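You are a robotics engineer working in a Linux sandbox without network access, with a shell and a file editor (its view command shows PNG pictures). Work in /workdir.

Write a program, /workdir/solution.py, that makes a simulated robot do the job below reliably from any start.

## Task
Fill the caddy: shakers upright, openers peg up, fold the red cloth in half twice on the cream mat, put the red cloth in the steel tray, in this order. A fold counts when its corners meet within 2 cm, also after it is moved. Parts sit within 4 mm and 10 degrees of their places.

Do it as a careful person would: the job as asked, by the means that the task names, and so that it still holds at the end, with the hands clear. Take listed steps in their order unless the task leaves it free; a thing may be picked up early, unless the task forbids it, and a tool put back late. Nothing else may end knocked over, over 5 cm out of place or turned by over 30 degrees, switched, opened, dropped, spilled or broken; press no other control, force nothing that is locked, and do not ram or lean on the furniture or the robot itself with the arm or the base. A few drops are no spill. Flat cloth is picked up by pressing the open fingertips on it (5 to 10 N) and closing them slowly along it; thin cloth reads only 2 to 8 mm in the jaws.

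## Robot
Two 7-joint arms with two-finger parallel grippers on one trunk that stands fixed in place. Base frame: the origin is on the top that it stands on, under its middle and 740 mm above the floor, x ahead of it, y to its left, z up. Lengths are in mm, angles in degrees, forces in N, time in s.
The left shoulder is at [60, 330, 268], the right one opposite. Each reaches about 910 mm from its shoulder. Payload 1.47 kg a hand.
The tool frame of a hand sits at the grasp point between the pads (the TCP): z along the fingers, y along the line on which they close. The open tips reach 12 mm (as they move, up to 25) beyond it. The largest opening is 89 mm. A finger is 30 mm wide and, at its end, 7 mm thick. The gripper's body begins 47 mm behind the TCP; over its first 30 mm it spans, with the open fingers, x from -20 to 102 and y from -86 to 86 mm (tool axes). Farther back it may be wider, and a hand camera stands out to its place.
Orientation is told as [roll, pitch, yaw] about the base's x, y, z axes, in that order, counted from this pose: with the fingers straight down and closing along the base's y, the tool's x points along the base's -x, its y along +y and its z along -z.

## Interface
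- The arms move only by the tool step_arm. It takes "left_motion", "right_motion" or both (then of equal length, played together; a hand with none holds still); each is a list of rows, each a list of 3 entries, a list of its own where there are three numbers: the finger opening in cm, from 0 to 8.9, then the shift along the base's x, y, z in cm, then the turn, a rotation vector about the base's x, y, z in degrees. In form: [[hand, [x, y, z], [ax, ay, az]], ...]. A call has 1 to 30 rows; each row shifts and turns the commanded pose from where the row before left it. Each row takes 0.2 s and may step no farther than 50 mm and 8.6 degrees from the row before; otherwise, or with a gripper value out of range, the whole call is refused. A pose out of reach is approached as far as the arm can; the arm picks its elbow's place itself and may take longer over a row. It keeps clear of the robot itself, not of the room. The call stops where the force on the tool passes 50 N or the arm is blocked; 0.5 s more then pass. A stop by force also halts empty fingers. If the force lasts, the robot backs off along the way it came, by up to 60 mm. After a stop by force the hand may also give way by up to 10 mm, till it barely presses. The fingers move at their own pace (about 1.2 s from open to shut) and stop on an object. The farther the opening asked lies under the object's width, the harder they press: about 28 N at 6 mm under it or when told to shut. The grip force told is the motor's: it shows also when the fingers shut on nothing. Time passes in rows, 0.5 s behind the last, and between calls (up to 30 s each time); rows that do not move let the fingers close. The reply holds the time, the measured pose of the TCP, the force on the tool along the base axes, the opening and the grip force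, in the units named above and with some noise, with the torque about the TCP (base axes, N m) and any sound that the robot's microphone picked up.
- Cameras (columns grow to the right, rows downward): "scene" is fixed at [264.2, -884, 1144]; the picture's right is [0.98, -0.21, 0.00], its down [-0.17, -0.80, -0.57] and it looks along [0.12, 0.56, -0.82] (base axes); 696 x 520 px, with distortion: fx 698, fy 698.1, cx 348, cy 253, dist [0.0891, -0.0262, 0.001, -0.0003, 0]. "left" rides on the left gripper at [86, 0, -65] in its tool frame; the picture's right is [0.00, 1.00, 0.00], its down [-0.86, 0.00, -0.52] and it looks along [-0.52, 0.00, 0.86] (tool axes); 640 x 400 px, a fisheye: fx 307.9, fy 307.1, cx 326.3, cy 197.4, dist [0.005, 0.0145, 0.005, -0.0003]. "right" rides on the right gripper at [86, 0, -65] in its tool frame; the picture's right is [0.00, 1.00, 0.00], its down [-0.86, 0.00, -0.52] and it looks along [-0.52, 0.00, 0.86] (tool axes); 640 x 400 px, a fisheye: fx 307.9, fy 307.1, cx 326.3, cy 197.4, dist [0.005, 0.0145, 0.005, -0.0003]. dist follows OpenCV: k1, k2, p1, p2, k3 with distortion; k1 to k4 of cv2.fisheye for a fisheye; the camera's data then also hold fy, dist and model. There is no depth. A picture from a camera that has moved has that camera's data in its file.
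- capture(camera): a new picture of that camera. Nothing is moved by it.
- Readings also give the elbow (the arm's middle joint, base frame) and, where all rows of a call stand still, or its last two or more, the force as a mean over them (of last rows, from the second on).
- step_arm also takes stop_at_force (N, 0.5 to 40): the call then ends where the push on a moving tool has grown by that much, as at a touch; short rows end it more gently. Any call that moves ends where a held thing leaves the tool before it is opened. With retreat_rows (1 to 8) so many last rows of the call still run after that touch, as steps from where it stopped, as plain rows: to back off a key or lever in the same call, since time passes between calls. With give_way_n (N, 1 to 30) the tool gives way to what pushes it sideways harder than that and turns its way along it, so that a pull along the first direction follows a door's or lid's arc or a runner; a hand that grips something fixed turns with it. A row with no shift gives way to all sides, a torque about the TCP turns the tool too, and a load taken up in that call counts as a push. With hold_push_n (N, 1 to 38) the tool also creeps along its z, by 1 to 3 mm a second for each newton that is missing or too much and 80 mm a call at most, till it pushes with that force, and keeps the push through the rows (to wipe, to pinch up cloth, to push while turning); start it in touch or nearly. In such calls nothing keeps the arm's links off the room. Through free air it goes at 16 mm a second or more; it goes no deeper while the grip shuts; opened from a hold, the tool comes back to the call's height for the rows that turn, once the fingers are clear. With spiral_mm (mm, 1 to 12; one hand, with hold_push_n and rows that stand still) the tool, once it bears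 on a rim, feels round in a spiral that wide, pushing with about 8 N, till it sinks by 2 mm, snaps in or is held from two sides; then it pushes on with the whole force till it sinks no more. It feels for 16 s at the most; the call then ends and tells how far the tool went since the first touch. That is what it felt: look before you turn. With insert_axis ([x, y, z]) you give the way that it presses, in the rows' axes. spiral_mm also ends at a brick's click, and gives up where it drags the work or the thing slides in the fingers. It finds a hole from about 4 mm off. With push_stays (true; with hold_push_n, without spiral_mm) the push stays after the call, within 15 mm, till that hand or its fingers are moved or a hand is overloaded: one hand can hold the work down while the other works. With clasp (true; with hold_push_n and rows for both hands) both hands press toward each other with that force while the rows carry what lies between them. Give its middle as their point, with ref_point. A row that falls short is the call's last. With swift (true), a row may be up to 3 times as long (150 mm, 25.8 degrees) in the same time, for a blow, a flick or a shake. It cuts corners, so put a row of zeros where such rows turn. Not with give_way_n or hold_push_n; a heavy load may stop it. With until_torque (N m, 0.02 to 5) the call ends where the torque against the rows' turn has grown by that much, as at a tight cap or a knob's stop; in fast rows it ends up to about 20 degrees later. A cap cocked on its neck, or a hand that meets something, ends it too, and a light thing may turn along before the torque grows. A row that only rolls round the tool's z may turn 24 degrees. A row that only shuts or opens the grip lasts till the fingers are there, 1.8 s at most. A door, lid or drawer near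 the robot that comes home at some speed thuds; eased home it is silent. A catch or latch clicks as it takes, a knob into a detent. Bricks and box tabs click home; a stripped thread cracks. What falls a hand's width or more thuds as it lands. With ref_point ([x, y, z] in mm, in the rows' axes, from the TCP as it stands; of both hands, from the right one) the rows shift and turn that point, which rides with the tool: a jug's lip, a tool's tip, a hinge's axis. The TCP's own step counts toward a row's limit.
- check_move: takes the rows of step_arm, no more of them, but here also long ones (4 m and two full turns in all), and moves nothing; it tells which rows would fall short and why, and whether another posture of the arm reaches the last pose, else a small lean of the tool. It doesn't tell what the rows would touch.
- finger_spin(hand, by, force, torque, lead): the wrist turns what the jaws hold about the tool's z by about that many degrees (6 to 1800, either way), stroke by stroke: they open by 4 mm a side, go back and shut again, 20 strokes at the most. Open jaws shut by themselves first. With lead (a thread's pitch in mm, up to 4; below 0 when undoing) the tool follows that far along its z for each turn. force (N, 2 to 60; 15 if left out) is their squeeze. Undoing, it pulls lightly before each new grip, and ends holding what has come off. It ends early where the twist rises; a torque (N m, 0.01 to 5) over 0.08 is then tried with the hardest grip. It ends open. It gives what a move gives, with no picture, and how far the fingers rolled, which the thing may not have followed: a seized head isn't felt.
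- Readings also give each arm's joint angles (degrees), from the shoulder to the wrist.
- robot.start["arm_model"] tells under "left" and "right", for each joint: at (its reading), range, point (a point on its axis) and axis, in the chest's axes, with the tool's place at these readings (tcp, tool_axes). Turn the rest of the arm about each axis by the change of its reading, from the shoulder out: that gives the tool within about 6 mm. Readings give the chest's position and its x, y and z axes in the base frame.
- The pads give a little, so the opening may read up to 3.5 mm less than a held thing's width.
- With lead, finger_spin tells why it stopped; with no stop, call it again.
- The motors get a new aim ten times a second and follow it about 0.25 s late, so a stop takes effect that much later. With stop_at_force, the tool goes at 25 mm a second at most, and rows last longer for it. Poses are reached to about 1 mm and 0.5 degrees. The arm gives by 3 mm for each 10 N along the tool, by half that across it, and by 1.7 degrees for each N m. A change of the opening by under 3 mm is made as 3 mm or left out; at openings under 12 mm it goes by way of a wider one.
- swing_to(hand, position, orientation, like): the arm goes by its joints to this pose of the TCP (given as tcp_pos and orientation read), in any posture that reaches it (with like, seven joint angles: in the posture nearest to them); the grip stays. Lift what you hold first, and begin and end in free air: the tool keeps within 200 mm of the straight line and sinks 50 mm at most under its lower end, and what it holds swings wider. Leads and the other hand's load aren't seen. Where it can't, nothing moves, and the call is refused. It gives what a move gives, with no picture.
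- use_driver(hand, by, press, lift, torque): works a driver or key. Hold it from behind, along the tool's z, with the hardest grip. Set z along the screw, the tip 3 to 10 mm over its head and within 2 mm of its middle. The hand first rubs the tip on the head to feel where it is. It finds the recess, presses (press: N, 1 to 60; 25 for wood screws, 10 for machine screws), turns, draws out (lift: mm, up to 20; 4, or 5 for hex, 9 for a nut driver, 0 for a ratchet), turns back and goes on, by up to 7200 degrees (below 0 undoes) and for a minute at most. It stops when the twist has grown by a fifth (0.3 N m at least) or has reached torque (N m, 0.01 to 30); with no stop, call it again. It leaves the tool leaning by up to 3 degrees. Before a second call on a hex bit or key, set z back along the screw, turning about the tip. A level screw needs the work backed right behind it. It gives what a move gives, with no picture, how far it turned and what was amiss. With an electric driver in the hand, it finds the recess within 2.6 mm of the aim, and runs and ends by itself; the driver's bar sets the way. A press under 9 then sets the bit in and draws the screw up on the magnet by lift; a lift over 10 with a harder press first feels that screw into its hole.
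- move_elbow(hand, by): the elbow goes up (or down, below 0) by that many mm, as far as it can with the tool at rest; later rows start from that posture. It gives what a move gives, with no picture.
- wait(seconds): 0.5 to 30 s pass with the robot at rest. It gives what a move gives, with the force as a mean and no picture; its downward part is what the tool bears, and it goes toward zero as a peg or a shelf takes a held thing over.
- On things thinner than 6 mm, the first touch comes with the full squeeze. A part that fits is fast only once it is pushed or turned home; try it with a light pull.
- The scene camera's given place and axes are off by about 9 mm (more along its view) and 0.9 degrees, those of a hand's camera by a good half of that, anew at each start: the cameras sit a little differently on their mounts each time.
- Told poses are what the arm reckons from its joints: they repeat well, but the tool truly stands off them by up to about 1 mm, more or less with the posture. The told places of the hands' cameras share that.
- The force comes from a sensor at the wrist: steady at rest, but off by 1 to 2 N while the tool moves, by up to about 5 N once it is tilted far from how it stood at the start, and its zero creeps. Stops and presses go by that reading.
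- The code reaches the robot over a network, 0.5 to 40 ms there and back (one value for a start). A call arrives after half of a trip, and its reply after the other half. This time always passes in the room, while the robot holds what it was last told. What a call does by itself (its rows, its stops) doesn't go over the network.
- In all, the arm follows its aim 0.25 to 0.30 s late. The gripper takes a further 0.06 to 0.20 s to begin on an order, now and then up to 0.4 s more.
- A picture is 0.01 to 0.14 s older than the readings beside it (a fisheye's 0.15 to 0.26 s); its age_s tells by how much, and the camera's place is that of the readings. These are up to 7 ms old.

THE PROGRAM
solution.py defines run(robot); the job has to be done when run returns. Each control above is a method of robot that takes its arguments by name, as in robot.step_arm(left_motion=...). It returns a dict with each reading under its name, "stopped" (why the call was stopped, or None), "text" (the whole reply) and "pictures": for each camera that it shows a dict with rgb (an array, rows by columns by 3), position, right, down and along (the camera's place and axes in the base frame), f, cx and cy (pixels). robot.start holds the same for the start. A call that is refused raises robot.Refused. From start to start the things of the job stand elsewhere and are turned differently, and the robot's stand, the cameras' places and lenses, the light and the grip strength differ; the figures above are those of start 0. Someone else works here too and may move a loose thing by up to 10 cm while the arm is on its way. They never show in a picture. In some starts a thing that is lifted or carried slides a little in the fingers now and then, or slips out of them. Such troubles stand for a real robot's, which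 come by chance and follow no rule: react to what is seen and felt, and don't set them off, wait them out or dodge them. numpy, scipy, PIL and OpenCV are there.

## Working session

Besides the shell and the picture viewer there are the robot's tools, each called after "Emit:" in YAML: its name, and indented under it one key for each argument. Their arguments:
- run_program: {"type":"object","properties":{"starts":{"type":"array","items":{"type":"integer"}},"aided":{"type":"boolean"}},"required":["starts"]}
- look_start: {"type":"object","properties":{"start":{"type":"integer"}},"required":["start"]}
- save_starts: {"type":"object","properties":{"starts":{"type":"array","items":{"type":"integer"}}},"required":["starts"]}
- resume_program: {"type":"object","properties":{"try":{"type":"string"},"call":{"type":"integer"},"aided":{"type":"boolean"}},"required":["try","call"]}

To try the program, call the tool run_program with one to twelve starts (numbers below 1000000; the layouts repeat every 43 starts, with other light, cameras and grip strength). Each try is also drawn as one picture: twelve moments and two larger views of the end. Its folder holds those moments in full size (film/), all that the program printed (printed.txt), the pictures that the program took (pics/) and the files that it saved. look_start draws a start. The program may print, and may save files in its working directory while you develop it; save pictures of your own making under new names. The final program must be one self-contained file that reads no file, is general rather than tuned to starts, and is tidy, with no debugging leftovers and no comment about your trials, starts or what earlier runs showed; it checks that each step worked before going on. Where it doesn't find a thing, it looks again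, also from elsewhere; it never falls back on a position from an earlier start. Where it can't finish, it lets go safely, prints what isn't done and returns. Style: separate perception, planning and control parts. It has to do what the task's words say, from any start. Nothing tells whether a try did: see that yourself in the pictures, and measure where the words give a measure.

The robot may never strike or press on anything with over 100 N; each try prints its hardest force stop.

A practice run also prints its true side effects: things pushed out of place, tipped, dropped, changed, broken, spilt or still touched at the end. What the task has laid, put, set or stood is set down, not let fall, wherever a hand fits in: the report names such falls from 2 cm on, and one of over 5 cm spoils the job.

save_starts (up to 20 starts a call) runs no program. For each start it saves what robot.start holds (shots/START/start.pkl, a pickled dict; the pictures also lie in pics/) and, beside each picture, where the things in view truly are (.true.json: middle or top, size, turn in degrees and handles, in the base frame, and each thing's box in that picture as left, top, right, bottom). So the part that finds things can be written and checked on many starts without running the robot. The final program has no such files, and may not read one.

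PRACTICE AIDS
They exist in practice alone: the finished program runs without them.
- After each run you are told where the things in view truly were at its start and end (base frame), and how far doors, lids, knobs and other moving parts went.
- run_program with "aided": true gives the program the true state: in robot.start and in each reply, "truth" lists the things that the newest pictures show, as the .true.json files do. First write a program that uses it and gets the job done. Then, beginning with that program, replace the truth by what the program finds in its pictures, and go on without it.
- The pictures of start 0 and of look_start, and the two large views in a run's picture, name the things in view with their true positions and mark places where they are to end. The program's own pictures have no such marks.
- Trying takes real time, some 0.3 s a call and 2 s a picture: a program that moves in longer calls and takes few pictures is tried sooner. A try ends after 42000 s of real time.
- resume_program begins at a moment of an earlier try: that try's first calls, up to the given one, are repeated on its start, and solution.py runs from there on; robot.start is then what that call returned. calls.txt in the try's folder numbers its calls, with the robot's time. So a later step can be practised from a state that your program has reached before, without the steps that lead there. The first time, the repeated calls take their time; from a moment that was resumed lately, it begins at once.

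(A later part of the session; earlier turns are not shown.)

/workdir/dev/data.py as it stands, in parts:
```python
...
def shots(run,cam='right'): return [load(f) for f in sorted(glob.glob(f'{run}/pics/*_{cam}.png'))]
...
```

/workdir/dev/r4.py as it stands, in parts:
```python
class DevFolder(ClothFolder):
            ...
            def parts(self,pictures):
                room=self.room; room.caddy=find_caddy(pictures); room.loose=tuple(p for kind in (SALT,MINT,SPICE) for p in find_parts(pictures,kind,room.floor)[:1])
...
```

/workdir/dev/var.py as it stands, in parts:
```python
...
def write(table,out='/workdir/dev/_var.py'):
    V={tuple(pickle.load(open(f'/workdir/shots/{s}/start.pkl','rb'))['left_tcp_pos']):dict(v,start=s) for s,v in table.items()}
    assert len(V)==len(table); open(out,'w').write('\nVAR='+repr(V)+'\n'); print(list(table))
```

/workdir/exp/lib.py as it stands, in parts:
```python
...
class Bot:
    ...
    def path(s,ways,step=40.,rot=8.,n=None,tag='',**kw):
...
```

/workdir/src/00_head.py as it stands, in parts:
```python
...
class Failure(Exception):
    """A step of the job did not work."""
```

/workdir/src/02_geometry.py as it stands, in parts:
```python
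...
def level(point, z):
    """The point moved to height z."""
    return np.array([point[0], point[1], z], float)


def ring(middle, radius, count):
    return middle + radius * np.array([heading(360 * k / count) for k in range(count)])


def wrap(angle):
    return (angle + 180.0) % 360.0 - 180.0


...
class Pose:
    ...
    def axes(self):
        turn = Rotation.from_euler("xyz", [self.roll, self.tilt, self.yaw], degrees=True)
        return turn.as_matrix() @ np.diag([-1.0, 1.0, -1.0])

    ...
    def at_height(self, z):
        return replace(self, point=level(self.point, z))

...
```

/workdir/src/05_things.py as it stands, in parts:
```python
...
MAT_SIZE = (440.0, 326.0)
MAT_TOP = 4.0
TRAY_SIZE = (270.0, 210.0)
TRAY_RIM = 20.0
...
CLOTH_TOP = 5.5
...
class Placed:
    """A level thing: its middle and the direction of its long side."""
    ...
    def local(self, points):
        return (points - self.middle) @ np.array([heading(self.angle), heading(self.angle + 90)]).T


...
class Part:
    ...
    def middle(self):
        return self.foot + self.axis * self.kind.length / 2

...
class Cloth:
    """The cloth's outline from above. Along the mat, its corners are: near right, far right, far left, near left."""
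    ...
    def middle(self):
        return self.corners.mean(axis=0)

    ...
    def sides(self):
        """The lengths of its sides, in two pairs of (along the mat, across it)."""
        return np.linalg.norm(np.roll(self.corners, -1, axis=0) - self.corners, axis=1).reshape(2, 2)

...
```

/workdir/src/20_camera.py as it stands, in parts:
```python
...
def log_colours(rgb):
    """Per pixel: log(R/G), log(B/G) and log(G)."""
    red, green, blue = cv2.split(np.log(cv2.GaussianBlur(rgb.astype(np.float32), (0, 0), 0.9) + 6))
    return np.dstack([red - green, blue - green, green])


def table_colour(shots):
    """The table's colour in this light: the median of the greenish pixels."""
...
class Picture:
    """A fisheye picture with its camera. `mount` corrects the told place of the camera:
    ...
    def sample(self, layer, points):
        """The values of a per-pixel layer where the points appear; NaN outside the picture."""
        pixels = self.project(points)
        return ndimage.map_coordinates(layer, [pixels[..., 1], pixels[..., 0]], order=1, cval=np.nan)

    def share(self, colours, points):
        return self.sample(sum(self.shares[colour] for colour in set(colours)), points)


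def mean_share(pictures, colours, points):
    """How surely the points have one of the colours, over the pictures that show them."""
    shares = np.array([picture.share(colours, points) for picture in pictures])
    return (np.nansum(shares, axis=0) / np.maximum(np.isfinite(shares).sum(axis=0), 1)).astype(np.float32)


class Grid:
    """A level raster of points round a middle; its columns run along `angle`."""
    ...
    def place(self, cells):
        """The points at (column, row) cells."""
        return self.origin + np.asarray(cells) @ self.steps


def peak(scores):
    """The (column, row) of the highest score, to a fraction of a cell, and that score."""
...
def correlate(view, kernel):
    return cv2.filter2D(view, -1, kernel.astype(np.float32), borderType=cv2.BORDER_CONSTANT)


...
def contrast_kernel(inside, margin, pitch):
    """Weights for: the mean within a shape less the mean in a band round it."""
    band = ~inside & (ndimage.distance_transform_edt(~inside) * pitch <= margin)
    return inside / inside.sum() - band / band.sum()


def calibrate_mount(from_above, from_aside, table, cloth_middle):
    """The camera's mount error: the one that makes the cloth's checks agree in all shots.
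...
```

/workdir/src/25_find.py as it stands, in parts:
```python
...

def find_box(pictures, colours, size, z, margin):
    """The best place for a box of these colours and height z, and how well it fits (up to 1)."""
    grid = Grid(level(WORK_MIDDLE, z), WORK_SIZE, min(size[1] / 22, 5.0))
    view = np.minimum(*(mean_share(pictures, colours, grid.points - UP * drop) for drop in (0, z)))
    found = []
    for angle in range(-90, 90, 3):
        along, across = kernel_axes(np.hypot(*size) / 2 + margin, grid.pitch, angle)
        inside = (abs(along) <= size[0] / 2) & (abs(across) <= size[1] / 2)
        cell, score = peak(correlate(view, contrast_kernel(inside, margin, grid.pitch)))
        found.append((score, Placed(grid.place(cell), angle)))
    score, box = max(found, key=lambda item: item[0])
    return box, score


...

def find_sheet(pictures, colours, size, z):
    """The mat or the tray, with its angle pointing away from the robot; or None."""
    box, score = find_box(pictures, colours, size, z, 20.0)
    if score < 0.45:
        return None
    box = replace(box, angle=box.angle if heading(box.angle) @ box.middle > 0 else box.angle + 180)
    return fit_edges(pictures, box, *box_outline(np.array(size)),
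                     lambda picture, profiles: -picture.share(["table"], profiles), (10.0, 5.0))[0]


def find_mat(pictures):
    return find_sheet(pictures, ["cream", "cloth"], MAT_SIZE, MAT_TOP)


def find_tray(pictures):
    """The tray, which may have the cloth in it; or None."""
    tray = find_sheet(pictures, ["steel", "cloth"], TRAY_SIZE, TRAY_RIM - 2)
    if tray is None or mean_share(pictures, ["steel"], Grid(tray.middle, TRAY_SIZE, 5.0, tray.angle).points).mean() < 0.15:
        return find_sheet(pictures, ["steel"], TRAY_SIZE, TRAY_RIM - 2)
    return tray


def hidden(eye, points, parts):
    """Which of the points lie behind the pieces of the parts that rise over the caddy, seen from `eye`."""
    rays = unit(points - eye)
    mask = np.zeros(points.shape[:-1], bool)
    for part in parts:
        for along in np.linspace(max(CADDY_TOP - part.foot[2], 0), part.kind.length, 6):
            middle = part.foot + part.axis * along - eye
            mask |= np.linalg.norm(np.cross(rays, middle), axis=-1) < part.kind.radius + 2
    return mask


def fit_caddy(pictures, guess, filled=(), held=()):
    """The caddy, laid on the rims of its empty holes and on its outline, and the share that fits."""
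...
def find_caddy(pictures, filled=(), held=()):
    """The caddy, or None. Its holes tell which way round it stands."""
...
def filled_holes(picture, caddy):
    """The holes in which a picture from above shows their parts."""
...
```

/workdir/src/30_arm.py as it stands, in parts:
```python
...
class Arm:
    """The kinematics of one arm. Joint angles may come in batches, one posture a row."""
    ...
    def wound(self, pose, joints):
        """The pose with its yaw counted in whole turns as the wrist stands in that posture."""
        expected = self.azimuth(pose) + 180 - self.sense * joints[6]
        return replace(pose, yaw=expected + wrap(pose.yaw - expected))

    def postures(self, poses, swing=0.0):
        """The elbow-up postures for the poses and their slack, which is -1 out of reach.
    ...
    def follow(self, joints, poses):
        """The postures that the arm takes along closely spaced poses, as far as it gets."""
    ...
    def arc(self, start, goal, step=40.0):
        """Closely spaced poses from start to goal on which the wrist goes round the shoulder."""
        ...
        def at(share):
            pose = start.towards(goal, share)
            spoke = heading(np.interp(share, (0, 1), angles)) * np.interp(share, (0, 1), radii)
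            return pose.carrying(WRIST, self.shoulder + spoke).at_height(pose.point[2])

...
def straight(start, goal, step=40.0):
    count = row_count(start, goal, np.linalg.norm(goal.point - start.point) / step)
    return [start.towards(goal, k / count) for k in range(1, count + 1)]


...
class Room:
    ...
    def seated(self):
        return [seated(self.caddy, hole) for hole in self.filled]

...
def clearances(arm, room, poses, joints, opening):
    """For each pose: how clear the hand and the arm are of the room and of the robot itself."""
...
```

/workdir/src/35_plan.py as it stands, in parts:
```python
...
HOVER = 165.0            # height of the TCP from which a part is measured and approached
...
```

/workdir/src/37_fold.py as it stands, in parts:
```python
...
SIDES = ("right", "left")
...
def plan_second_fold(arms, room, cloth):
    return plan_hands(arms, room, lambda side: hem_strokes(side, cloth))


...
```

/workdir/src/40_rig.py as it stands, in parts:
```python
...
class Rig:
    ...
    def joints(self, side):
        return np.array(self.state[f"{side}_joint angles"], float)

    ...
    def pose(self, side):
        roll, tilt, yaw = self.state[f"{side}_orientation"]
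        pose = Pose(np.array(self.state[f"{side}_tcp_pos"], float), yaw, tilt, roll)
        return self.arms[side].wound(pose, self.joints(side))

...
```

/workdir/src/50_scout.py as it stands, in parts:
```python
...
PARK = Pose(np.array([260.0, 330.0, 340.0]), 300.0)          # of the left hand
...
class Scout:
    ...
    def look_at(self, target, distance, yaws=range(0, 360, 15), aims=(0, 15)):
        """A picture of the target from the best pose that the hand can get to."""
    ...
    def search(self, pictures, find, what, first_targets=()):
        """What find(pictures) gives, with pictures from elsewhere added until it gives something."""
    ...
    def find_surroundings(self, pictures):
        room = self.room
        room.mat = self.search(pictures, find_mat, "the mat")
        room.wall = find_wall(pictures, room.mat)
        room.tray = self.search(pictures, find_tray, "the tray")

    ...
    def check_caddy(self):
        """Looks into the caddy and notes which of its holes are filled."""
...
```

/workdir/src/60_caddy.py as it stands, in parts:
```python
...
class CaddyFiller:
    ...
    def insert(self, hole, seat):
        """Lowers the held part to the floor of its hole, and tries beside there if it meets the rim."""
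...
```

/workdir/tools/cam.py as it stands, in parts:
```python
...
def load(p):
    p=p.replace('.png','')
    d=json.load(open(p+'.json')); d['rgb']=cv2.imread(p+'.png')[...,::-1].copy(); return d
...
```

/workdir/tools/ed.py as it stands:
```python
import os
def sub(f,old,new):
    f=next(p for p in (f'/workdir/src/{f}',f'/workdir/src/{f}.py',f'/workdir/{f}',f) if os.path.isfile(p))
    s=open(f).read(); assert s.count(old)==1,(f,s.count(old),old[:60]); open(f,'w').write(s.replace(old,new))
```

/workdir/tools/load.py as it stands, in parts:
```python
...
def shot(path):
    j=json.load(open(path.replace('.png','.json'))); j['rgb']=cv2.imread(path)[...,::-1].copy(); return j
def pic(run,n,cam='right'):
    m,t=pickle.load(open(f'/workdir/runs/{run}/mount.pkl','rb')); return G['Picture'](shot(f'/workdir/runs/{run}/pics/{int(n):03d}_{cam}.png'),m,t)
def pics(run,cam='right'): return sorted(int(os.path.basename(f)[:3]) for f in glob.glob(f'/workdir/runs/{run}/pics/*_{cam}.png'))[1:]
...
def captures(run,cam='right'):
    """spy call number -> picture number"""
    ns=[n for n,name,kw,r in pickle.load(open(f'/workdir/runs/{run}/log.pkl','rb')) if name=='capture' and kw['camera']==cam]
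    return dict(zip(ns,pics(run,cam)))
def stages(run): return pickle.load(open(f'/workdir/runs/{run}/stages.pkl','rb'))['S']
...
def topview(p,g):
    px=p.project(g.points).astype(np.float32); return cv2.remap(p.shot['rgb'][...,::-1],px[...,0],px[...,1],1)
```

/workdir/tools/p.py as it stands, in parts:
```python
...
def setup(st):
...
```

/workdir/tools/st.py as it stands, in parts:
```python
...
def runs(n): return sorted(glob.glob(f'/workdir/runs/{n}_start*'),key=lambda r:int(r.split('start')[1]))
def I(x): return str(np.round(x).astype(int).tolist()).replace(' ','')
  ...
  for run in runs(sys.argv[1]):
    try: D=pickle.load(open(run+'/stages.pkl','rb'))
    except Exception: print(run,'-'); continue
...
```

```bash
cd /workdir; cat > /tmp/v.py <<'E'
import sys,re; sys.path.insert(0,'/workdir/tools')
from load import *
def before(run,pat,k=0):
    n=None; out=[]
    for l in open(f'/workdir/runs/{run}/out.txt'):
        if l.startswith('#') and 'capture right' in l: n=int(l[1:].split()[0])
        if re.search(pat,l): out.append(n)
    return captures(run)[out[k]]
if __name__=='__main__':
    a=before('029_start47','share 0.48'); b=before('029_start56','check 0.64'); c=pics('029_start52'); print(a,b,c)
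    R=lambda r,n:cv2.imread(f'/workdir/runs/{r}/pics/{n:03d}_right.png')
    cv2.imwrite('/tmp/v.png',np.vstack([np.hstack([R('029_start47',a),R('029_start56',b)]),np.hstack([R('029_start52',c[0]),R('029_start52',c[2])])]))
E
python3 /tmp/v.py
```

```text
72 121 [8, 13, 17, 21, 25, 28, 33, 37, 41, 45, 47]
```

View /tmp/v.png

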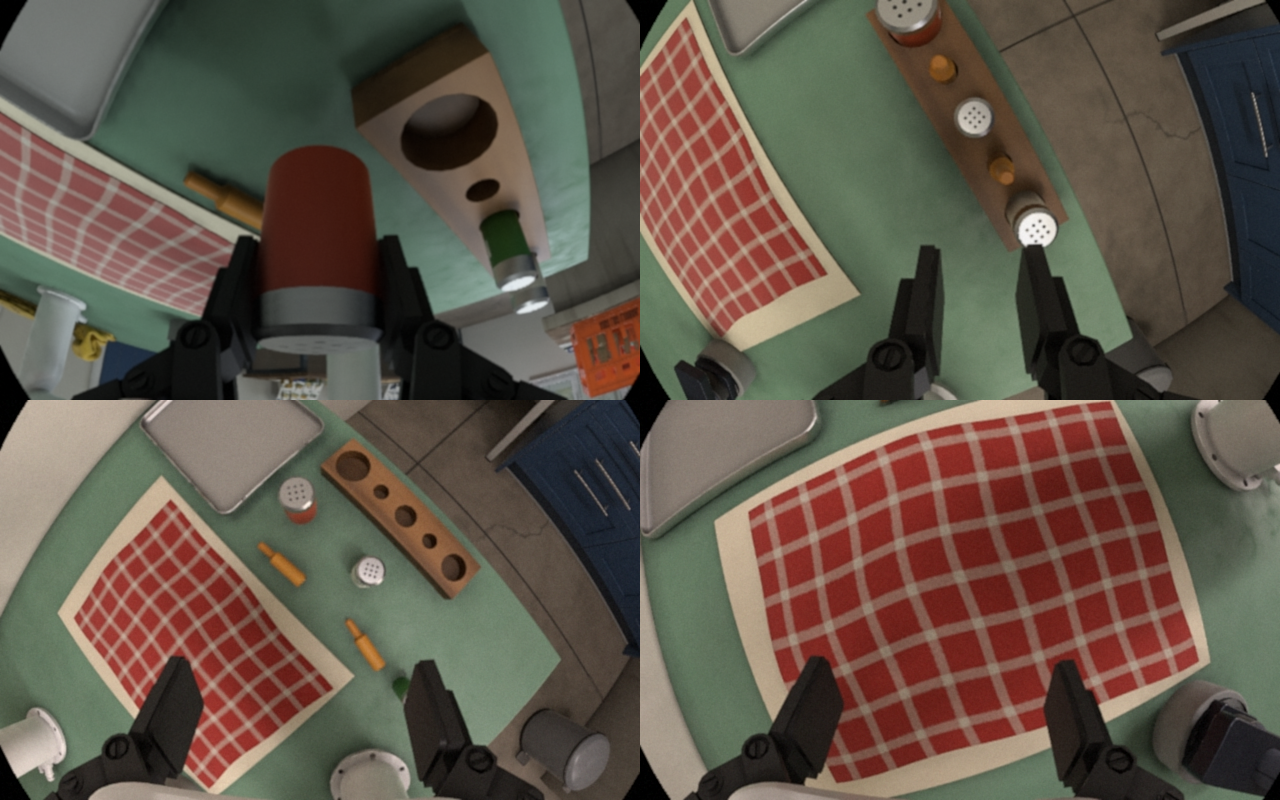

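```bash
cd /workdir; cat > /tmp/t.py <<'E'
import sys; sys.path.insert(0,'/workdir/tools')
from load import *
run='029_start52'; sh=[shot(f'/workdir/runs/{run}/pics/{n:03d}_right.png') for n in pics(run)]
tb=table_colour(sh[:2]); P=[Picture(s,np.zeros(6),tb) for s in sh]; T=Placed(np.array([634,-94,18.]),44)
g=Grid(T.middle,(240,180),5.0,44)
for k in (2,5,6,11):
    b,s=find_box(P[:k],['steel'],TRAY_SIZE,18,20); b2,s2=find_box(P[:k],['steel','cloth'],TRAY_SIZE,18,20); print(k,b.middle.round(),round(s,2),b2.middle.round(),round(s2,2))
for p in P:
    seen=log_colours(p.shot['rgb'])-p.table
    v=[np.nanmedian(p.sample(seen[...,i],g.points)) for i in range(3)]
    print(np.round(v,2), {c:round(float(np.nanmean(p.share([c],g.points))),2) for c in('steel','cream')}, np.isfinite(p.share(['steel'],g.points)).mean().round(2))
E
python3 /tmp/t.py 2>&1 | grep -v Warn | grep -v "v=\[\|print(" ; sed -n '/^def table_colour/,/^class/p' src/20_camera.py; grep -n "WORK_\|PARTS_" src/*.py | head -4
```

```text
2 [637. -89.  18.] 0.6 [637. -89.  18.] 0.6
5 [631. -95.  18.] 0.48 [336.  18.  18.] 0.51
6 [633. -89.  18.] 0.49 [340.  16.  18.] 0.52
11 [623. -92.  18.] 0.56 [623. -92.  18.] 0.56
[0.23 0.11 0.11] {'steel': 0.88, 'cream': 0.09} 0.68
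[0.23 0.11 0.07] {'steel': 0.88, 'cream': 0.1} 0.72
[0.23 0.1  0.03] {'steel': 0.85, 'cream': 0.11} 0.55
[0.23 0.11 0.06] {'steel': 0.82, 'cream': 0.12} 0.72
[ 0.23  0.1  -0.04] {'steel': 0.84, 'cream': 0.13} 0.72
[0.23 0.11 0.13] {'steel': 0.89, 'cream': 0.08} 0.44
[ 0.23  0.11 -0.07] {'steel': 0.84, 'cream': 0.12} 0.49
[0.23 0.11 0.01] {'steel': 0.86, 'cream': 0.11} 0.84
[0.23 0.11 0.13] {'steel': 0.88, 'cream': 0.06} 1.0
[ 0.23  0.1  -0.04] {'steel': 0.82, 'cream': 0.12} 0.94
[0.22 0.12 0.18] {'steel': 0.92, 'cream': 0.06} 1.0
def table_colour(shots):
    """The table's colour in this light: the median of the greenish pixels."""
    pixels = np.concatenate([log_colours(shot["rgb"]).reshape(-1, 3) for shot in shots])
    greenish = (pixels[:, 0] < -0.1) & (pixels[:, 1] < 0.05) & (pixels[:, 2] > 3.5)
    if greenish.mean() < 0.02:
        raise Failure("the table is not in view")
    return np.median(pixels[greenish], axis=0)


class Picture:
src/25_find.py:5:WORK_MIDDLE = np.array([400.0, -150.0, 0.0])
src/25_find.py:6:WORK_SIZE = (1100.0, 1150.0)
src/25_find.py:7:PARTS_MIDDLE = np.array([410.0, -280.0, 0.0])
src/25_find.py:8:PARTS_SIZE = (760.0, 760.0)
```

```bash
cd /workdir; cat > /tmp/t.py <<'E'
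import sys; sys.path.insert(0,'/workdir/tools')
from load import *
run='029_start52'; sh=[shot(f'/workdir/runs/{run}/pics/{n:03d}_right.png') for n in pics(run)]
tb=table_colour(sh[:2]); P=[Picture(s,np.zeros(6),tb) for s in sh]
mat=find_mat(P[:2]); print(mat)
m=calibrate_mount(sh[2:5],sh[:2],tb,mat.middle); print(m.round(2))
P=[Picture(s,m,tb) for s in sh]
for k in (2,5,6,11):
    b,s=find_box(P[:k],['steel'],TRAY_SIZE,18,20); b2,s2=find_box(P[:k],['steel','cloth'],TRAY_SIZE,18,20); print(k,b.middle.round(),round(s,2),b2.middle.round(),round(s2,2),find_tray(P[:k]))
E
python3 /tmp/t.py; cut -c1-110 runs/029_start52/out.txt | grep -v "^#[0-9]* \[" | tr '\n' ' '
```

```text
Placed(middle=array([284.51446527, -18.55454407,   4.        ]), angle=np.float64(44.59989356779306))
[-29.12  -7.37   8.81  -2.74   5.43  -0.93]
2 [601. -86.  18.] 0.54 [601. -86.  18.] 0.55 Placed(middle=array([595.34204846, -86.13748512,  18.        ]), angle=np.float64(45.64743248960101))
5 [606. -87.  18.] 0.41 [ 209. -101.   18.] 0.5 None
6 [604. -89.  18.] 0.42 [ 210. -103.   18.] 0.5 None
11 [615. -99.  18.] 0.43 [ 209. -104.   18.] 0.49 None
{'END1': (34, 15, 28, 15), 'start': 52} #6 capture right #10 capture right #13 capture right #16 capture right #19 capture right #21 capture right #25 capture right #28 capture right #31 capture right #34 capture right #36 capture right Not done: the whole job, because the tray was not found. 
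```

```bash
cd /workdir; cat > /tmp/t.py <<'E'
import sys; sys.path.insert(0,'/workdir/tools')
from load import *
run='029_start52'; sh=[shot(f'/workdir/runs/{run}/pics/{n:03d}_right.png') for n in pics(run)]
tb=table_colour(sh[:2]); P=[Picture(s,np.zeros(6),tb) for s in sh]
g=Grid(np.array([282,-29,5.5]),(500,500),1.25)
ims=[topview(p,g)[::-1] for p in P[:5]]
b=np.dstack([cv2.cvtColor(i.copy(),cv2.COLOR_BGR2GRAY) for i in ims[2:5]])
cv2.imwrite('/tmp/v.png',np.vstack([np.hstack(ims[:3]),np.hstack([*ims[3:],b])]))
for p in P[:5]: print(p.position.round(),p.axes[:,2].round(2),p.axes[:,0].round(2))
E
python3 /tmp/t.py; python3 - <<'E'
import glob,pickle,numpy as np
M=np.array([pickle.load(open(f,'rb'))[0] for f in glob.glob('/workdir/runs/02[2-9]*/mount.pkl')]); M=np.unique(M.round(0),axis=0); print(len(M),M.std(0).round(1),abs(M).max(0))
E
```

```text
[ 353. -251.  421.] [-0.01  0.01 -1.  ] [-0.   -1.   -0.01]
[ 301. -250.  400.] [-0. -0. -1.] [-1. -0.  0.]
[286. -19. 244.] [-0.01 -0.   -1.  ] [-0.91 -0.41  0.01]
[285. -19. 384.] [-0.15 -0.21 -0.96] [ 0.81 -0.59  0.  ]
[286. -18. 243.] [ 0.04 -0.26 -0.96] [ 0.99  0.16 -0.  ]
73 [3.4 3.5 6.5 0.3 0.3 0.5] [ 7.  7. 19.  1.  1.  1.]
```

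View /tmp/v.png

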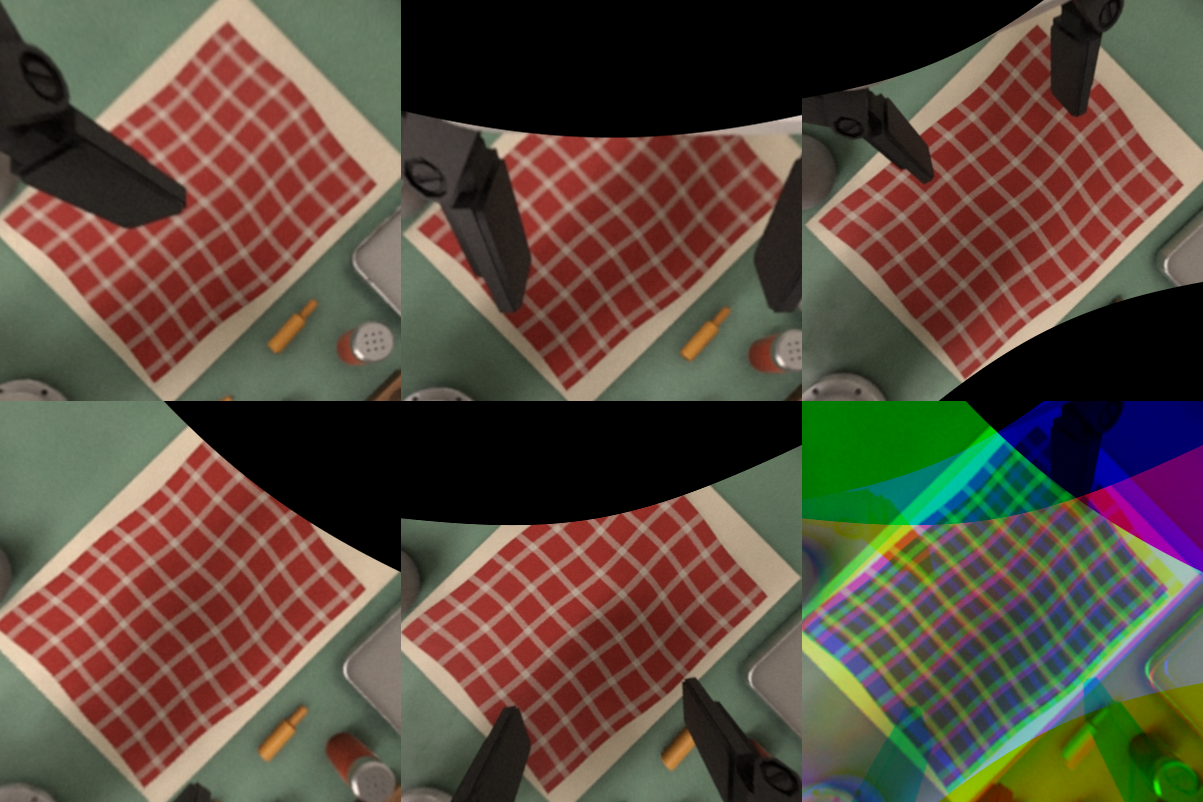

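```bash
cd /workdir; python3 - <<'E'
import sys; sys.path.insert(0,'tools')
from ed import sub
sub('20_camera','''def calibrate_mount(from_above, from_aside, table, cloth_middle):
    """The camera's mount error: the one that makes the cloth's checks agree in all shots.
    Only those from aside show a turn about the camera's own axis."""
    grid = Grid(level(cloth_middle, CLOTH_TOP), (500, 500), 1.0)
    mount, half = np.zeros(6), 20
''','''def calibrate_mount(from_above, from_aside, table, cloth_middle):
    """The camera's mount error. The cloth's checks repeat, so a first guess that is far off
    pairs the wrong ones; that shows as an error too large to be true."""
    grid = Grid(level(cloth_middle, CLOTH_TOP), (500, 500), 1.0)
    for shift in (np.zeros(3), *ring(np.zeros(3), 9.0, 6)):
        mount = refine_mount(np.r_[shift, 0, 0, 0], from_above, from_aside, table, grid)
        if (abs(mount) < (15, 15, 30, 2, 2, 2.5)).all():
            return mount
    raise Failure("the camera's pictures of the cloth do not agree")


def refine_mount(mount, from_above, from_aside, table, grid):
    """The mount error near a guess that makes the cloth's checks agree in all shots.
    Only those from aside show a turn about the camera's own axis."""
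    half = 20
''')
sub('20_camera','((from_above, 18, 0.05),','((from_above, 14, 0.05),')
sub('25_find','''def filled_holes(picture, caddy):
    """The holes in which a picture from above shows their parts."""''','''def filled_holes(pictures, caddy):
    """The holes in which any of the pictures from above shows their parts."""''')
sub('25_find','''        if mean_share([picture], [part.kind.head_colour], top).mean() > 0.5:''','''        if any(mean_share([picture], [part.kind.head_colour], top).mean() > 0.5 for picture in pictures):''')
sub('50_scout','''        """Looks into the caddy and notes which of its holes are filled."""
        room = self.room
        picture = self.look_at(room.caddy.middle, 270.0, yaws=room.caddy.angle + np.arange(0, 360, 30))
        fitted, share = fit_caddy([picture], room.caddy, room.filled)
        guesses = [fitted] if share > 0.6 else [room.caddy, fitted, find_caddy([picture], room.filled) or fitted]
        room.caddy = max(guesses, key=lambda caddy: len(filled_holes(picture, caddy)))
        room.filled = filled_holes(picture, room.caddy)
        print("  check", round(share, 2), sorted(room.filled))
        return picture
''','''        """Looks into the caddy, and closer where a part seems missing; notes which holes are filled and gives the pictures."""
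        room = self.room
        pictures = [self.look_at(room.caddy.middle, 290.0, yaws=room.caddy.angle + np.arange(0, 360, 30))]
        fitted, share = fit_caddy(pictures, room.caddy, room.filled)
        guesses = [fitted] if share > 0.6 else [room.caddy, fitted, find_caddy(pictures, room.filled) or fitted]
        room.caddy = max(guesses, key=lambda caddy: len(filled_holes(pictures, caddy)))
        for hole in room.filled:
            if hole not in filled_holes(pictures, room.caddy):
                pictures.append(self.look_at(seated(room.caddy, hole).middle, 260.0, aims=(0,)))
        room.filled = filled_holes(pictures, room.caddy)
        print("  check", round(share, 2), sorted(room.filled), len(pictures))
        return pictures
''')
sub('50_scout','self.find_parts([*pictures, self.check_caddy()])','self.find_parts(pictures + self.check_caddy())')
sub('60_caddy','''            if share > 0.55:
''','''            if share > 0.55 or (share > 0.33 and np.linalg.norm(caddy.middle - room.caddy.middle) < 3.5):
''')
sub('50_scout','''        room.tray = self.search(pictures, find_tray, "the tray")

    def find_parts''','''        room.tray = self.search(pictures, lambda seen: find_tray(seen, room.mat), "the tray")

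    def find_parts''')
E
cat > /tmp/t.py <<'E'
import sys,time; sys.path.insert(0,'/workdir/tools')
from load import *
from st import runs
for r in runs('029')+runs('028'):
    run=r.split('/')[-1]; sh=[shot(f'/workdir/runs/{run}/pics/{n:03d}_right.png') for n in pics(run)[:5]]
    tb=table_colour(sh[:2]); P=[Picture(s,np.zeros(6),tb) for s in sh]; t=time.time()
    mat=find_mat(P[:2]); m=calibrate_mount(sh[2:5],sh[:2],tb,mat.middle); t=time.time()-t
    old=pickle.load(open(r+'/mount.pkl','rb'))[0] if os.path.exists(r+'/mount.pkl') else m*0
    P=[Picture(s,m,tb) for s in sh]
    print(run[4:],m.round(1),abs(m-old).max().round(2),round(t),[round(find_box(p,['steel'],TRAY_SIZE,18,20)[1],2) for p in (P[:2],P)])
E
python3 /tmp/t.py
```

```text
start43 [ 1.1  4.3  3.9  0.1  0.1 -0. ] 0.0 4 [0.73, 0.63]
start44 [-4.1  0.5 -2.3 -0.2 -0.5  0.1] 0.0 4 [0.8, 0.74]
start45 [-0.5  1.  -1.3 -0.2 -0.  -0. ] 0.0 3 [0.66, 0.53]
start46 [-1.7  4.6 -0.1 -0.1  0.3 -0.3] 0.0 3 [0.77, 0.72]
start47 [ 2.5  1.9 -0.7  0.1  0.3  0.3] 0.0 4 [0.74, 0.71]
start48 [-0.2 -4.7 -7.9 -0.8 -0.2  0.1] 0.0 3 [0.73, 0.66]
start49 [-4.  -0.2  1.8  0.1  0.6 -0.1] 0.0 3 [0.71, 0.58]
start50 [-0.7 -1.3 18.9 -0.1  0.1 -0.4] 0.0 4 [0.72, 0.67]
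start52 [ 10.   -0.8 -11.    0.3   0.3  -0.2] 11.0 4 [0.68, 0.58]
start55 [ 0.1 -0.2 -9.6  0.3  0.1 -0.1] 0.0 4 [0.72, 0.63]
start56 [-4.2 -1.9  3.4 -0.3 -0.3  0.4] 0.0 4 [0.73, 0.57]
start57 [-0.3 -0.4  2.  -0.3 -0.2  0.1] 0.0 4 [0.7, 0.59]
start0 [ 0.5  2.3 14.2 -0.2  0.7  0.5] 0.01 3 [0.72, 0.62]
start1 [-1.5  0.9 -1.6  0.3  0.   0.1] 0.0 4 [0.79, 0.72]
start2 [-1.5  6.4 -2.1  0.5  0.4 -0.3] 0.0 4 [0.68, 0.56]
start3 [ 5.3  3.8 -4.6  0.3 -0.2 -0.2] 0.0 4 [0.83, 0.74]
start4 [ 1.4  3.6 -3.  -0.3  0.2 -0.1] 0.0 4 [0.76, 0.73]
start5 [ 6.3 -2.6 -0.9  0.  -0.2 -0.8] 0.0 4 [0.74, 0.68]
start9 [-2.3  2.8 -7.3  0.   0.5  0.1] 0.0 4 [0.76, 0.65]
start12 [-2.3  2.2  5.3 -0.1  0.1 -0.3] 0.0 4 [0.71, 0.65]
start13 [ 1.7 -3.6 -1.4 -0.1  0.1  0.4] 0.0 3 [0.71, 0.57]
start14 [ 6.9  6.4 -4.6  0.3 -0.3 -0. ] 0.0 3 [0.61, 0.46]
start22 [ 7.1 -2.9 11.2 -0.2 -0.1 -0.9] 0.0 3 [0.92, 0.8]
start23 [ 2.2 -1.3 -4.3 -0.1  0.   0.7] 0.0 3 [0.83, 0.69]
```

```bash
cd /workdir; python3 - <<'E'
import sys; sys.path.insert(0,'tools')
from ed import sub
sub('25_find','''def find_box(pictures, colours, size, z, margin):
    """The best place for a box of these colours and height z, and how well it fits (up to 1)."""''','''def find_box(pictures, colours, size, z, margin, last=None):
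    """The best place for a box of these colours and height z, and how well it fits (up to 1).
    A box that was seen before is looked for near its `last` place."""''')
sub('25_find','''    found = []
    for angle in range(-90, 90, 3):''','''    near = last is None or np.linalg.norm(last.local(grid.points), axis=-1) < 150
    found = []
    for angle in range(-90, 90, 3):''')
sub('25_find','cell, score = peak(correlate(view, contrast_kernel(inside, margin, grid.pitch)))','cell, score = peak(near * correlate(view, contrast_kernel(inside, margin, grid.pitch)))')
sub('25_find','def find_sheet(pictures, colours, size, z):','def find_sheet(pictures, colours, size, z, last):')
sub('25_find','''size, z, 20.0)
    if score < 0.45:''','''size, z, 20.0, last)
    if score < (0.45 if last is None else 0.3):''')
s=open('src/25_find.py').read(); i=s.index('def find_mat'); j=s.index('def hidden')
open('src/25_find.py','w').write(s[:i]+'''def find_mat(pictures, last=None):
    return find_sheet(pictures, ["cream", "cloth"], MAT_SIZE, MAT_TOP, last)


def find_tray(pictures, last=None):
    """The tray, or None. When it is looked for again, the cloth may lie in it."""
    return find_sheet(pictures, ["steel"] if last is None else ["steel", "cloth"], TRAY_SIZE, TRAY_RIM - 2, last)


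'''+s[j:])
sub('50_scout','find_mat, "the mat")','lambda seen: find_mat(seen, room.mat), "the mat")')
sub('50_scout','find_tray(seen, room.mat)','find_tray(seen, room.tray)')
sub('50_scout','self.search(pictures, find_tray, "the tray")','self.search(pictures, lambda seen: find_tray(seen, room.tray), "the tray")')
E
cat > /tmp/t.py <<'E'
import sys,time,re; sys.path.insert(0,'/workdir/tools'); sys.path.insert(0,'/tmp')
from load import *
from st import runs,I
def before(run,pat):
    n=None; out=[]
    for l in open(f'/workdir/runs/{run}/out.txt'):
        if l.startswith('#') and 'capture right' in l: n=int(l[1:].split()[0])
        if re.search(pat,l): out.append(captures(run)[n])
    return out
for r in runs('029'):
    run=r.split('/')[-1]
    try: T=Placed(**stages(run)[0]['tray'])
    except Exception: continue
    off=replace(T,middle=T.at(-60,70)); o=[]
    for P in [[pic(run,n) for n in pics(run)[:5]]]+[[pic(run,n)] for n in before(run,'^  tray')]:
        t=find_tray(P,off); o.append((I([*T.local(t.middle),wrap(t.angle-T.angle)]),round(find_box(P,['steel','cloth'],TRAY_SIZE,18,20,off)[1],2)))
    print(run[4:],*o)
E
python3 /tmp/t.py; grep -n "TRUE m1" -A30 runs/029_start55/out.txt | head -16 | cut -c1-260
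```

```text
start43 ('[0,0,0]', 0.63) ('[3,0,-1]', 0.74) ('[3,1,0]', 0.7)
start44 ('[0,0,0]', 0.73) ('[3,1,0]', 0.8) ('[3,1,-1]', 0.75)
start45 ('[59,118,93]', 0.53)
start46 ('[0,0,0]', 0.72) ('[3,1,0]', 0.78) ('[3,1,0]', 0.74)
start47 ('[0,0,0]', 0.71) ('[4,0,0]', 0.81) ('[3,0,0]', 0.78)
start48 ('[0,0,0]', 0.65) ('[2,-1,0]', 0.8) ('[2,-1,0]', 0.74)
start49 ('[0,0,0]', 0.57) ('[5,1,0]', 0.79) ('[5,1,0]', 0.75)
start50 ('[0,0,0]', 0.66) ('[3,0,0]', 0.83) ('[3,0,0]', 0.8)
start55 ('[0,0,0]', 0.63)
start56 ('[0,0,0]', 0.57) ('[4,1,0]', 0.76) ('[3,-1,0]', 0.7)
start57 ('[0,0,0]', 0.6) ('[2,1,0]', 0.79) ('[3,-1,0]', 0.76)
160:  TRUE m1 [[-4, 154, 5], [-6, -129, 7], [5, -133, 5], [10, 149, 5]] top 21.0
161-#129 [289.7] step_arm17  r p[421.2, -145.7, 180.2] o[-0.3, 0.1, -14.5] F[0.1, 0.0, 0.3] w57.9 g0.0 j[70, -12, -41, 134, -10, 55, -131] (23s)
162-#130 [290.9] swing_to {'hand': 'right', 'position': [421.2, -145.7, 180.2], 'like': [96.08, -21.92, -64.99, 133.94, -23.52, 57.98, -119.55], 'orientation': [-0.3, 0.1, -14.5]} r p[421.7, -146.0, 180.5] o[-0.3, 0.0, -14.5] F[0.5, -0.2, 0.4] w57.9 g0.1 j[94,
163-! Trying again, because the left hand has no clear way.
164-#131 [293.7] step_arm10  r p[368.5, -13.6, 221.7] o[0.0, 19.1, -60.2] F[0.4, -0.3, 0.1] w57.9 g0.1 j[100, -14, -59, 128, 8, 56, -83] (10s)
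165-#132 [295.1] swing_to {'hand': 'right', 'position': [368.5, -13.6, 221.7], 'like': [67.94, -7.77, -29.55, 127.68, 17.95, 57.42, -90.78], 'orientation': [0.0, 19.1, -60.2]} r p[368.5, -13.5, 221.6] o[0.1, 19.2, -60.2] F[0.7, 0.1, -0.2] w57.9 g0.1 j[65, -8, 
166-#133 [296.4] swing_to {'hand': 'right', 'position': [368.5, -13.6, 221.7], 'like': [37.18, -6.57, 0.0, 127.28, 22.19, 58.8, -94.34], 'orientation': [0.0, 19.1, -60.2]} r p[368.5, -13.8, 221.6] o[0.0, 19.2, -60.2] F[0.5, -0.4, -0.1] w57.9 g0.0 j[42, -7, -4,
167-#134 capture right
168-#135 [300.2] step_arm13  r p[298.5, -73.1, 290.2] o[0.0, 30.9, -135.2] F[0.7, -0.2, 0.5] w57.9 g0.0 j[24, -53, 21, 157, 26, 45, -17] (13s)
169-#136 [301.5] swing_to {'hand': 'right', 'position': [298.5, -73.1, 290.2], 'like': [47.84, -50.12, 0.0, 158.2, -2.24, 40.96, 4.12], 'orientation': [0.0, 30.9, -135.2]} r p[298.5, -73.0, 290.0] o[0.0, 30.9, -135.1] F[0.7, -0.3, 0.2] w57.9 g0.0 j[47, -50, 1,
170-#137 capture right
171-  cloth 2 [[-4.6, -126.4], [183.4, -140.6], [190.5, 145.9], [-2.6, 152.8]] [[188.6, 286.6], [193.3, 279.3]]
172-  TRUE m2 [[-4, 154, 5], [-6, -129, 7], [5, -133, 5], [10, 149, 5]] top 21.0
173-#138 [308.9] step_arm19  r p[421.5, -141.3, 179.9] o[0.0, -0.3, -14.3] F[0.3, 0.2, 0.5] w57.9 g0.1 j[83, -14, -53, 134, -14, 55, -127] (24s)
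174-#139 [309.9] swing_to {'hand': 'right', 'position': [421.5, -141.3, 179.9], 'like': [97.19, -21.32, -65.68, 133.49, -23.05, 57.82, -119.8], 'orientation': [0.0, -0.3, -14.3]} r p[421.7, -141.2, 180.0] o[0.0, -0.3, -14.4] F[0.7, 0.1, 0.5] w57.9 g0.1 j[95, -
175-! Trying again, because the left hand has no clear way.
```

```bash
cd /workdir; python3 - <<'E'
import sys; sys.path.insert(0,'tools')
from ed import sub
sub('25_find','''def find_tray(pictures, last=None):
    """The tray, or None. When it is looked for again, the cloth may lie in it."""
    return find_sheet(pictures, ["steel"] if last is None else ["steel", "cloth"], TRAY_SIZE, TRAY_RIM - 2, last)
''','''def find_tray(pictures, last=None, contents=()):
    return find_sheet(pictures, ["steel", *contents], TRAY_SIZE, TRAY_RIM - 2, last)
''')
sub('50_scout','''        room.tray = self.search(pictures, lambda seen: find_tray(seen, room.tray), "the tray")
        print''','''        room.tray = self.search(pictures, lambda seen: find_tray(seen, room.tray, ["cloth"]), "the tray")
        print''')
E
sed -n '/^class Arm/,/^class Room/p' src/30_arm.py | head -135
cat > /tmp/t.py <<'E'
import sys; sys.path.insert(0,'/workdir/tools')
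from load import *
import p
start,room,cloth,c=p.setup(55); arms={s:Arm(start,s) for s in SIDES}
S=stages('029_start55'); cl=Cloth(S[-1]['seen_cloth']); st,cost=plan_second_fold(arms,room,cl); L=st['left']; arm=arms['left']
print(cost,L.ready,L.joints.round())
(j0,),_=arm.postures([PARK]); p0=arm.wound(PARK,j0); print(p0,j0.round())
for rise in (0,60,130):
    ends=[q.at_height(max(q.point[2],HOVER+rise)) for q in (p0,L.ready)]; way=straight(p0,ends[0])+arm.arc(*ends)+straight(ends[1],L.ready)
    f=arm.follow(j0,way); ps,sl=arm.postures(way); print(len(way),len(f),clearances(arm,room,way[:len(f)],f,58).round(),sl.round(),clearances(arm,room,way,ps,58).round()); print(f[-1].round())
E
python3 /tmp/t.py
```

```text
class Arm:
    """The kinematics of one arm. Joint angles may come in batches, one posture a row."""

    def __init__(self, start, side):
        model, chest = start["arm_model"][side], np.array(start["chest position"])
        self.zero = np.array(model["at"])
        self.limits = np.array(model["range"])
        self.points = np.array(model["point"]) + chest
        self.axes = unit(np.array(model["axis"]))
        self.tcp = np.array(model["tcp"]) + chest
        self.tool = np.array(model["tool_axes"]).T
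        self.shoulder = self.points[0]
        self.sense = np.sign(self.axes[0, 2])

    def frames(self, joints):
        """The joints' points and axes, the TCP and the tool's axes."""
        turn, shift = np.tile(np.eye(3), (len(joints), 1, 1)), np.zeros((len(joints), 3))
        points, axes = [], []
        for point, axis, angle in zip(self.points, self.axes, np.radians(joints - self.zero).T):
            points.append(turn @ point + shift)
            axes.append(turn @ axis)
            turn = turn @ Rotation.from_rotvec(angle[:, None] * axis).as_matrix()
            shift = points[-1] - turn @ point
        return np.stack(points, 1), np.stack(axes, 1), turn @ self.tcp + shift, turn @ self.tool

    def _solve(self, joints, poses, free, rounds):
        """The least change of the free joints that reaches the poses, and whether it does."""
        goals, goal_axes = np.array([p.point for p in poses]), np.array([p.axes for p in poses])
        for _ in range(rounds):
            points, axes, tcp, tool = self.frames(joints)
            slopes = np.concatenate([np.cross(axes, tcp[:, None] - points) / 1000, axes], axis=2) * free[:, None]
            turn = Rotation.from_matrix(goal_axes @ tool.transpose(0, 2, 1)).as_rotvec()
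            error = np.concatenate([(goals - tcp) / 1000, turn], axis=1)
            pull = np.linalg.solve(slopes.transpose(0, 2, 1) @ slopes + 1e-5 * np.eye(6), error[..., None])
            step = np.degrees(slopes @ pull)[..., 0]
            joints = joints + step * np.minimum(1, 20 / (abs(step).max(axis=1, keepdims=True) + 1e-9))
        return joints, np.linalg.norm(error, axis=1) < 2e-3

    def slack(self, joints):
        """How far the postures are from the nearest joint limit."""
        return np.minimum(joints - self.limits[:, 0], self.limits[:, 1] - joints).min(axis=-1)

    def azimuth(self, pose):
        return bearing(pose.to_base(WRIST) - self.shoulder)

    def wound(self, pose, joints):
        """The pose with its yaw counted in whole turns as the wrist stands in that posture."""
        expected = self.azimuth(pose) + 180 - self.sense * joints[6]
        return replace(pose, yaw=expected + wrap(pose.yaw - expected))

    def postures(self, poses, swing=0.0):
        """The elbow-up postures for the poses and their slack, which is -1 out of reach.
        `swing` is the angle of the third joint, which leans the elbow aside."""
        seeds = np.array([[self.sense * self.azimuth(p) - swing, -15, swing, 135, 0, 60,
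                           self.sense * wrap(180 + self.azimuth(p) - p.yaw)] for p in poses])
        joints, reached = self._solve(seeds, poses, np.array([1.0, 1, 0, 1, 1, 1, 1]), 30)
        joints[:, 6] = wrap(joints[:, 6])
        return joints, np.where(reached, self.slack(joints), -1.0)

    def leaning(self, pose, lean):
        """The posture for a pose in which the upper arm leans to its left by about that angle, or None."""
        (joints,), _ = self.postures([pose])
        turn = np.degrees(np.arctan(lean / (joints[1] or 1.0)))
        joints[:3] += self.sense * turn, np.copysign(np.hypot(joints[1], lean), joints[1]) - joints[1], -self.sense * turn
        (joints,), (reached,) = self._solve(joints[None], [pose], np.array([1.0, 0, 1, 1, 1, 1, 1]), 12)
        joints[6] = wrap(joints[6])
        return joints if reached else None

    def follow(self, joints, poses):
        """The postures that the arm takes along closely spaced poses, as far as it gets."""
        path = []
        for pose in poses:
            (joints,), (reached,) = self._solve(joints[None], [pose], np.ones(7), 4)
            if not reached or self.slack(joints) < 2:
                break
            path.append(joints)

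    def arc(self, start, goal, step=40.0):
        """Closely spaced poses from start to goal on which the wrist goes round the shoulder."""
        spokes = [level(pose.to_base(WRIST) - self.shoulder, 0) for pose in (start, goal)]
        radii, angles = np.linalg.norm(spokes, axis=1), [bearing(spoke) for spoke in spokes]

        def at(share):
            pose = start.towards(goal, share)
            spoke = heading(np.interp(share, (0, 1), angles)) * np.interp(share, (0, 1), radii)
            return pose.carrying(WRIST, self.shoulder + spoke).at_height(pose.point[2])

        length = np.linalg.norm(np.diff([at(share).point for share in np.linspace(0, 1, 9)], axis=0), axis=1).sum()
        return [at(share) for share in np.linspace(0, 1, 1 + row_count(start, goal, length / step))[1:]]

    def link_balls(self, joints):
        """Balls along the upper arm and the forearm, for each posture."""
        points = self.frames(joints)[0]
        chain = [points[:, a] + share * (points[:, b] - points[:, a])
                 for a, b in ((1, 2), (3, 5)) for share in (0.0, 0.25, 0.5, 0.75, 1.0)]
        radii = np.tile([62.0, 55, 50, 50, 55, 55, 50, 45, 45, 48], (len(joints), 1))
        return np.dstack([np.stack(chain, 1), radii])


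def row_count(start, goal, least=1.0, turn=8.0):
    """How many rows the turn from start to goal takes, or `least` if that is more."""
    angle = np.hypot(goal.tilt - start.tilt, abs(goal.yaw - start.yaw) + abs(goal.roll - start.roll))
    return int(np.ceil(max(least, angle / turn, 1.0)))


def straight(start, goal, step=40.0):
    count = row_count(start, goal, np.linalg.norm(goal.point - start.point) / step)
    return [start.towards(goal, k / count) for k in range(1, count + 1)]


def outside(*excesses):
    """The distance from a solid, given how far points lie beyond each of its pairs of faces."""
    excesses = np.array(np.broadcast_arrays(*excesses))
    return np.linalg.norm(np.maximum(excesses, 0), axis=0) + np.minimum(excesses.max(axis=0), 0)


@dataclass
class Room:
4.036221585013898 Pose(point=array([451.367878  ,  42.64030477, 180.        ]), yaw=np.float64(224.19107217889047), tilt=0.0, roll=0.0) [ 36.   6.  -0. 118.   0.  56.  80.]
Pose(point=array([260., 330., 340.]), yaw=np.float64(300.0), tilt=0.0, roll=0.0) [  0. -55.   0. 140.  -0.  95. 120.]
12 12 [36. 28. 17.  5. -1. -3. -0.  8. 22. 42. 66. 66.] [41. 40. 40. 41. 43. 44. 47. 50. 54. 58. 63. 63.] [36. 28. 17.  5. -1. -3. -0.  8. 22. 42. 66. 66.]
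[ 25.   6.  12. 118.  -1.  56.  82.]
13 13 [36. 28. 17.  5. -1. -3. -0.  8. 22. 42. 66. 66. 66.] [41. 41. 42. 43. 45. 48. 51. 54. 58. 62. 67. 65. 63.] [36. 28. 17.  5. -1. -3. -0.  8. 22. 42. 66. 66. 66.]
[ 25.   6.  12. 118.  -1.  56.  82.]
14 14 [36. 28. 17.  5. -1. -3. -0.  8. 22. 42. 66. 66. 66. 66.] [41. 43. 45. 47. 50. 53. 57. 61. 66. 71. 77. 71. 67. 63.] [36. 28. 17.  5. -1. -3. -0.  8. 22. 42. 66. 66. 66. 66.]
[ 25.   6.  12. 118.  -1.  56.  82.]
```

```bash
cd /workdir; python3 - <<'E'
import sys; sys.path.insert(0,'tools')
from ed import sub
sub('30_arm','''    def arc(self, start, goal, step=40.0):
        """Closely spaced poses from start to goal on which the wrist goes round the shoulder."""''','''    def arc(self, start, goal, inward=0.0, step=40.0):
        """Closely spaced poses from start to goal on which the wrist goes round the shoulder,
        halfway drawn `inward` by so much."""''')
sub('30_arm','* np.interp(share, (0, 1), radii)\n','* (np.interp(share, (0, 1), radii) - inward * np.sin(np.pi * share))\n')
sub('35_plan','''    for rise in (0, 60, 130):
        ends = [pose.at_height(max(pose.point[2], HOVER + rise)) for pose in (start, goal)]
        way = straight(start, ends[0]) + arm.arc(*ends) +''','''    for inward, rise in itertools.product((0, 60), (0, 60, 130)):
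        ends = [pose.at_height(max(pose.point[2], HOVER + rise)) for pose in (start, goal)]
        way = straight(start, ends[0]) + arm.arc(*ends, inward) +''')
E
grep -n "arc(" src/*.py | cut -c1-140
cat > tools/f1.py <<'E'
import sys; sys.path.insert(0,'/workdir/tools')
from load import *
from st import runs,I
for r in runs(sys.argv[1]):
    try: D=pickle.load(open(r+'/stages.pkl','rb'))
    except Exception: continue
    o=r.split('start')[1]+': '+' '.join(f'{k}={v}'.replace(' ','') for k,v in D['v'].items() if k not in('start','nocaddy'))
    for s in D['S']:
        c=s.get('c')
        if c is None: continue
        if s['tag']=='pre': o+=f" lead R{s['tips'][0][0]-(c[1]+c[2])[0]/2:.1f} L{s['tips'][1][0]-(c[0]+c[3])[0]/2:.1f} in R{s['tips'][0][1]-(c[1]+c[2])[1]/2:.0f} L{(c[0]+c[3])[1]/2-s['tips'][1][1]:.0f}"
        if s['tag']=='lift': o+=f" w{s['w']}"
        if s['tag'] in('laid','m1','pat'): o+=f" {s['tag']} {I(c[0]-c[3])}{I(c[1]-c[2])} x{I(c[[3,2],0]-s['tips'][1][0] if s['tag']=='laid' else c[[3,2],0])}"
        if s['tag']=='m1': o+=f" t{s['t']['top_z']:.0f} s{I(Cloth(s['seen_cloth']).sides[:,0])}"; break
    print(o)
E
python3 tools/f1.py 029
```

```text
src/30_arm.py:117:    def arc(self, start, goal, inward=0.0, step=40.0):
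src/35_plan.py:33:        way = straight(start, ends[0]) + arm.arc(*ends, inward) + straight(ends[1], goal)
src/35_plan.py:94:        across = arm.arc(*ends)
43: END1=(22,30,14,30) lead R-1.2 L2.6 in R18 L25 w[2.9, 2.9] laid [-7,6][-5,3] x[-167,-174] m1 [-7,6][-5,3] x[-44,-51] t18 s[192,193]
44: END1=(22,40,16,40) lead R-0.5 L3.9 in R14 L28 w[2.8, 2.8] laid [-9,3][-5,3] x[-165,-172] m1 [-9,3][-6,3] x[-102,-109] t19 s[192,194]
45: END1=(35,30,30,30) m1 [-383,11][-382,11] x[205,202] t7 s[381,382]
46: END1=(45,15,40,15) lead R-0.5 L3.0 in R15 L27 w[2.8, 2.8] laid [-13,4][-12,4] x[-152,-157] m1 [-14,4][-11,4] x[-30,-33] t21 s[193,193]
47: END1=(45,15,40,15) lead R-2.1 L3.3 in R15 L26 w[2.8, 2.8] laid [-13,4][-12,4] x[-149,-156] m1 [-13,4][-11,3] x[33,25] t21 s[192,192]
48: END1=(45,30,40,30) lead R-2.2 L1.4 in R13 L28 w[2.7, 2.7] laid [-12,3][-6,4] x[-155,-163] m1 [-12,3][-5,4] x[-33,-41] t20 s[191,194]
49: END1=(30,40,25,40) lead R-1.3 L5.0 in R16 L25 w[2.7, 2.7] laid [-10,3][-5,3] x[-161,-172] m1 [-10,3][-5,3] x[-99,-109] t20 s[192,195]
50:  lead R-1.0 L4.7 in R16 L26 w[2.9, 2.9] laid [-11,4][-6,3] x[-164,-173] m1 [-11,4][-6,3] x[18,9] t19 s[193,195]
55: END1=(60,15,55,15) lead R-4.1 L-1.4 in R16 L27 w[2.9, 2.9] laid [-15,5][-12,5] x[-144,-148] m1 [-13,5][-11,4] x[10,5] t21 s[191,194]
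56: END1=(60,5,55,5) lead R-2.4 L3.1 in R16 L29 w[2.7, 2.7] laid [-15,5][-14,4] x[-138,-144] m1 [-15,5][-13,4] x[44,38] t21 s[192,195]
57: END1=(60,30,55,30) lead R-1.2 L3.2 in R15 L27 w[2.9, 2.9] laid [-13,4][-9,2] x[-146,-153] m1 [-13,3][-8,2] x[-23,-29] t21 s[193,194]
```

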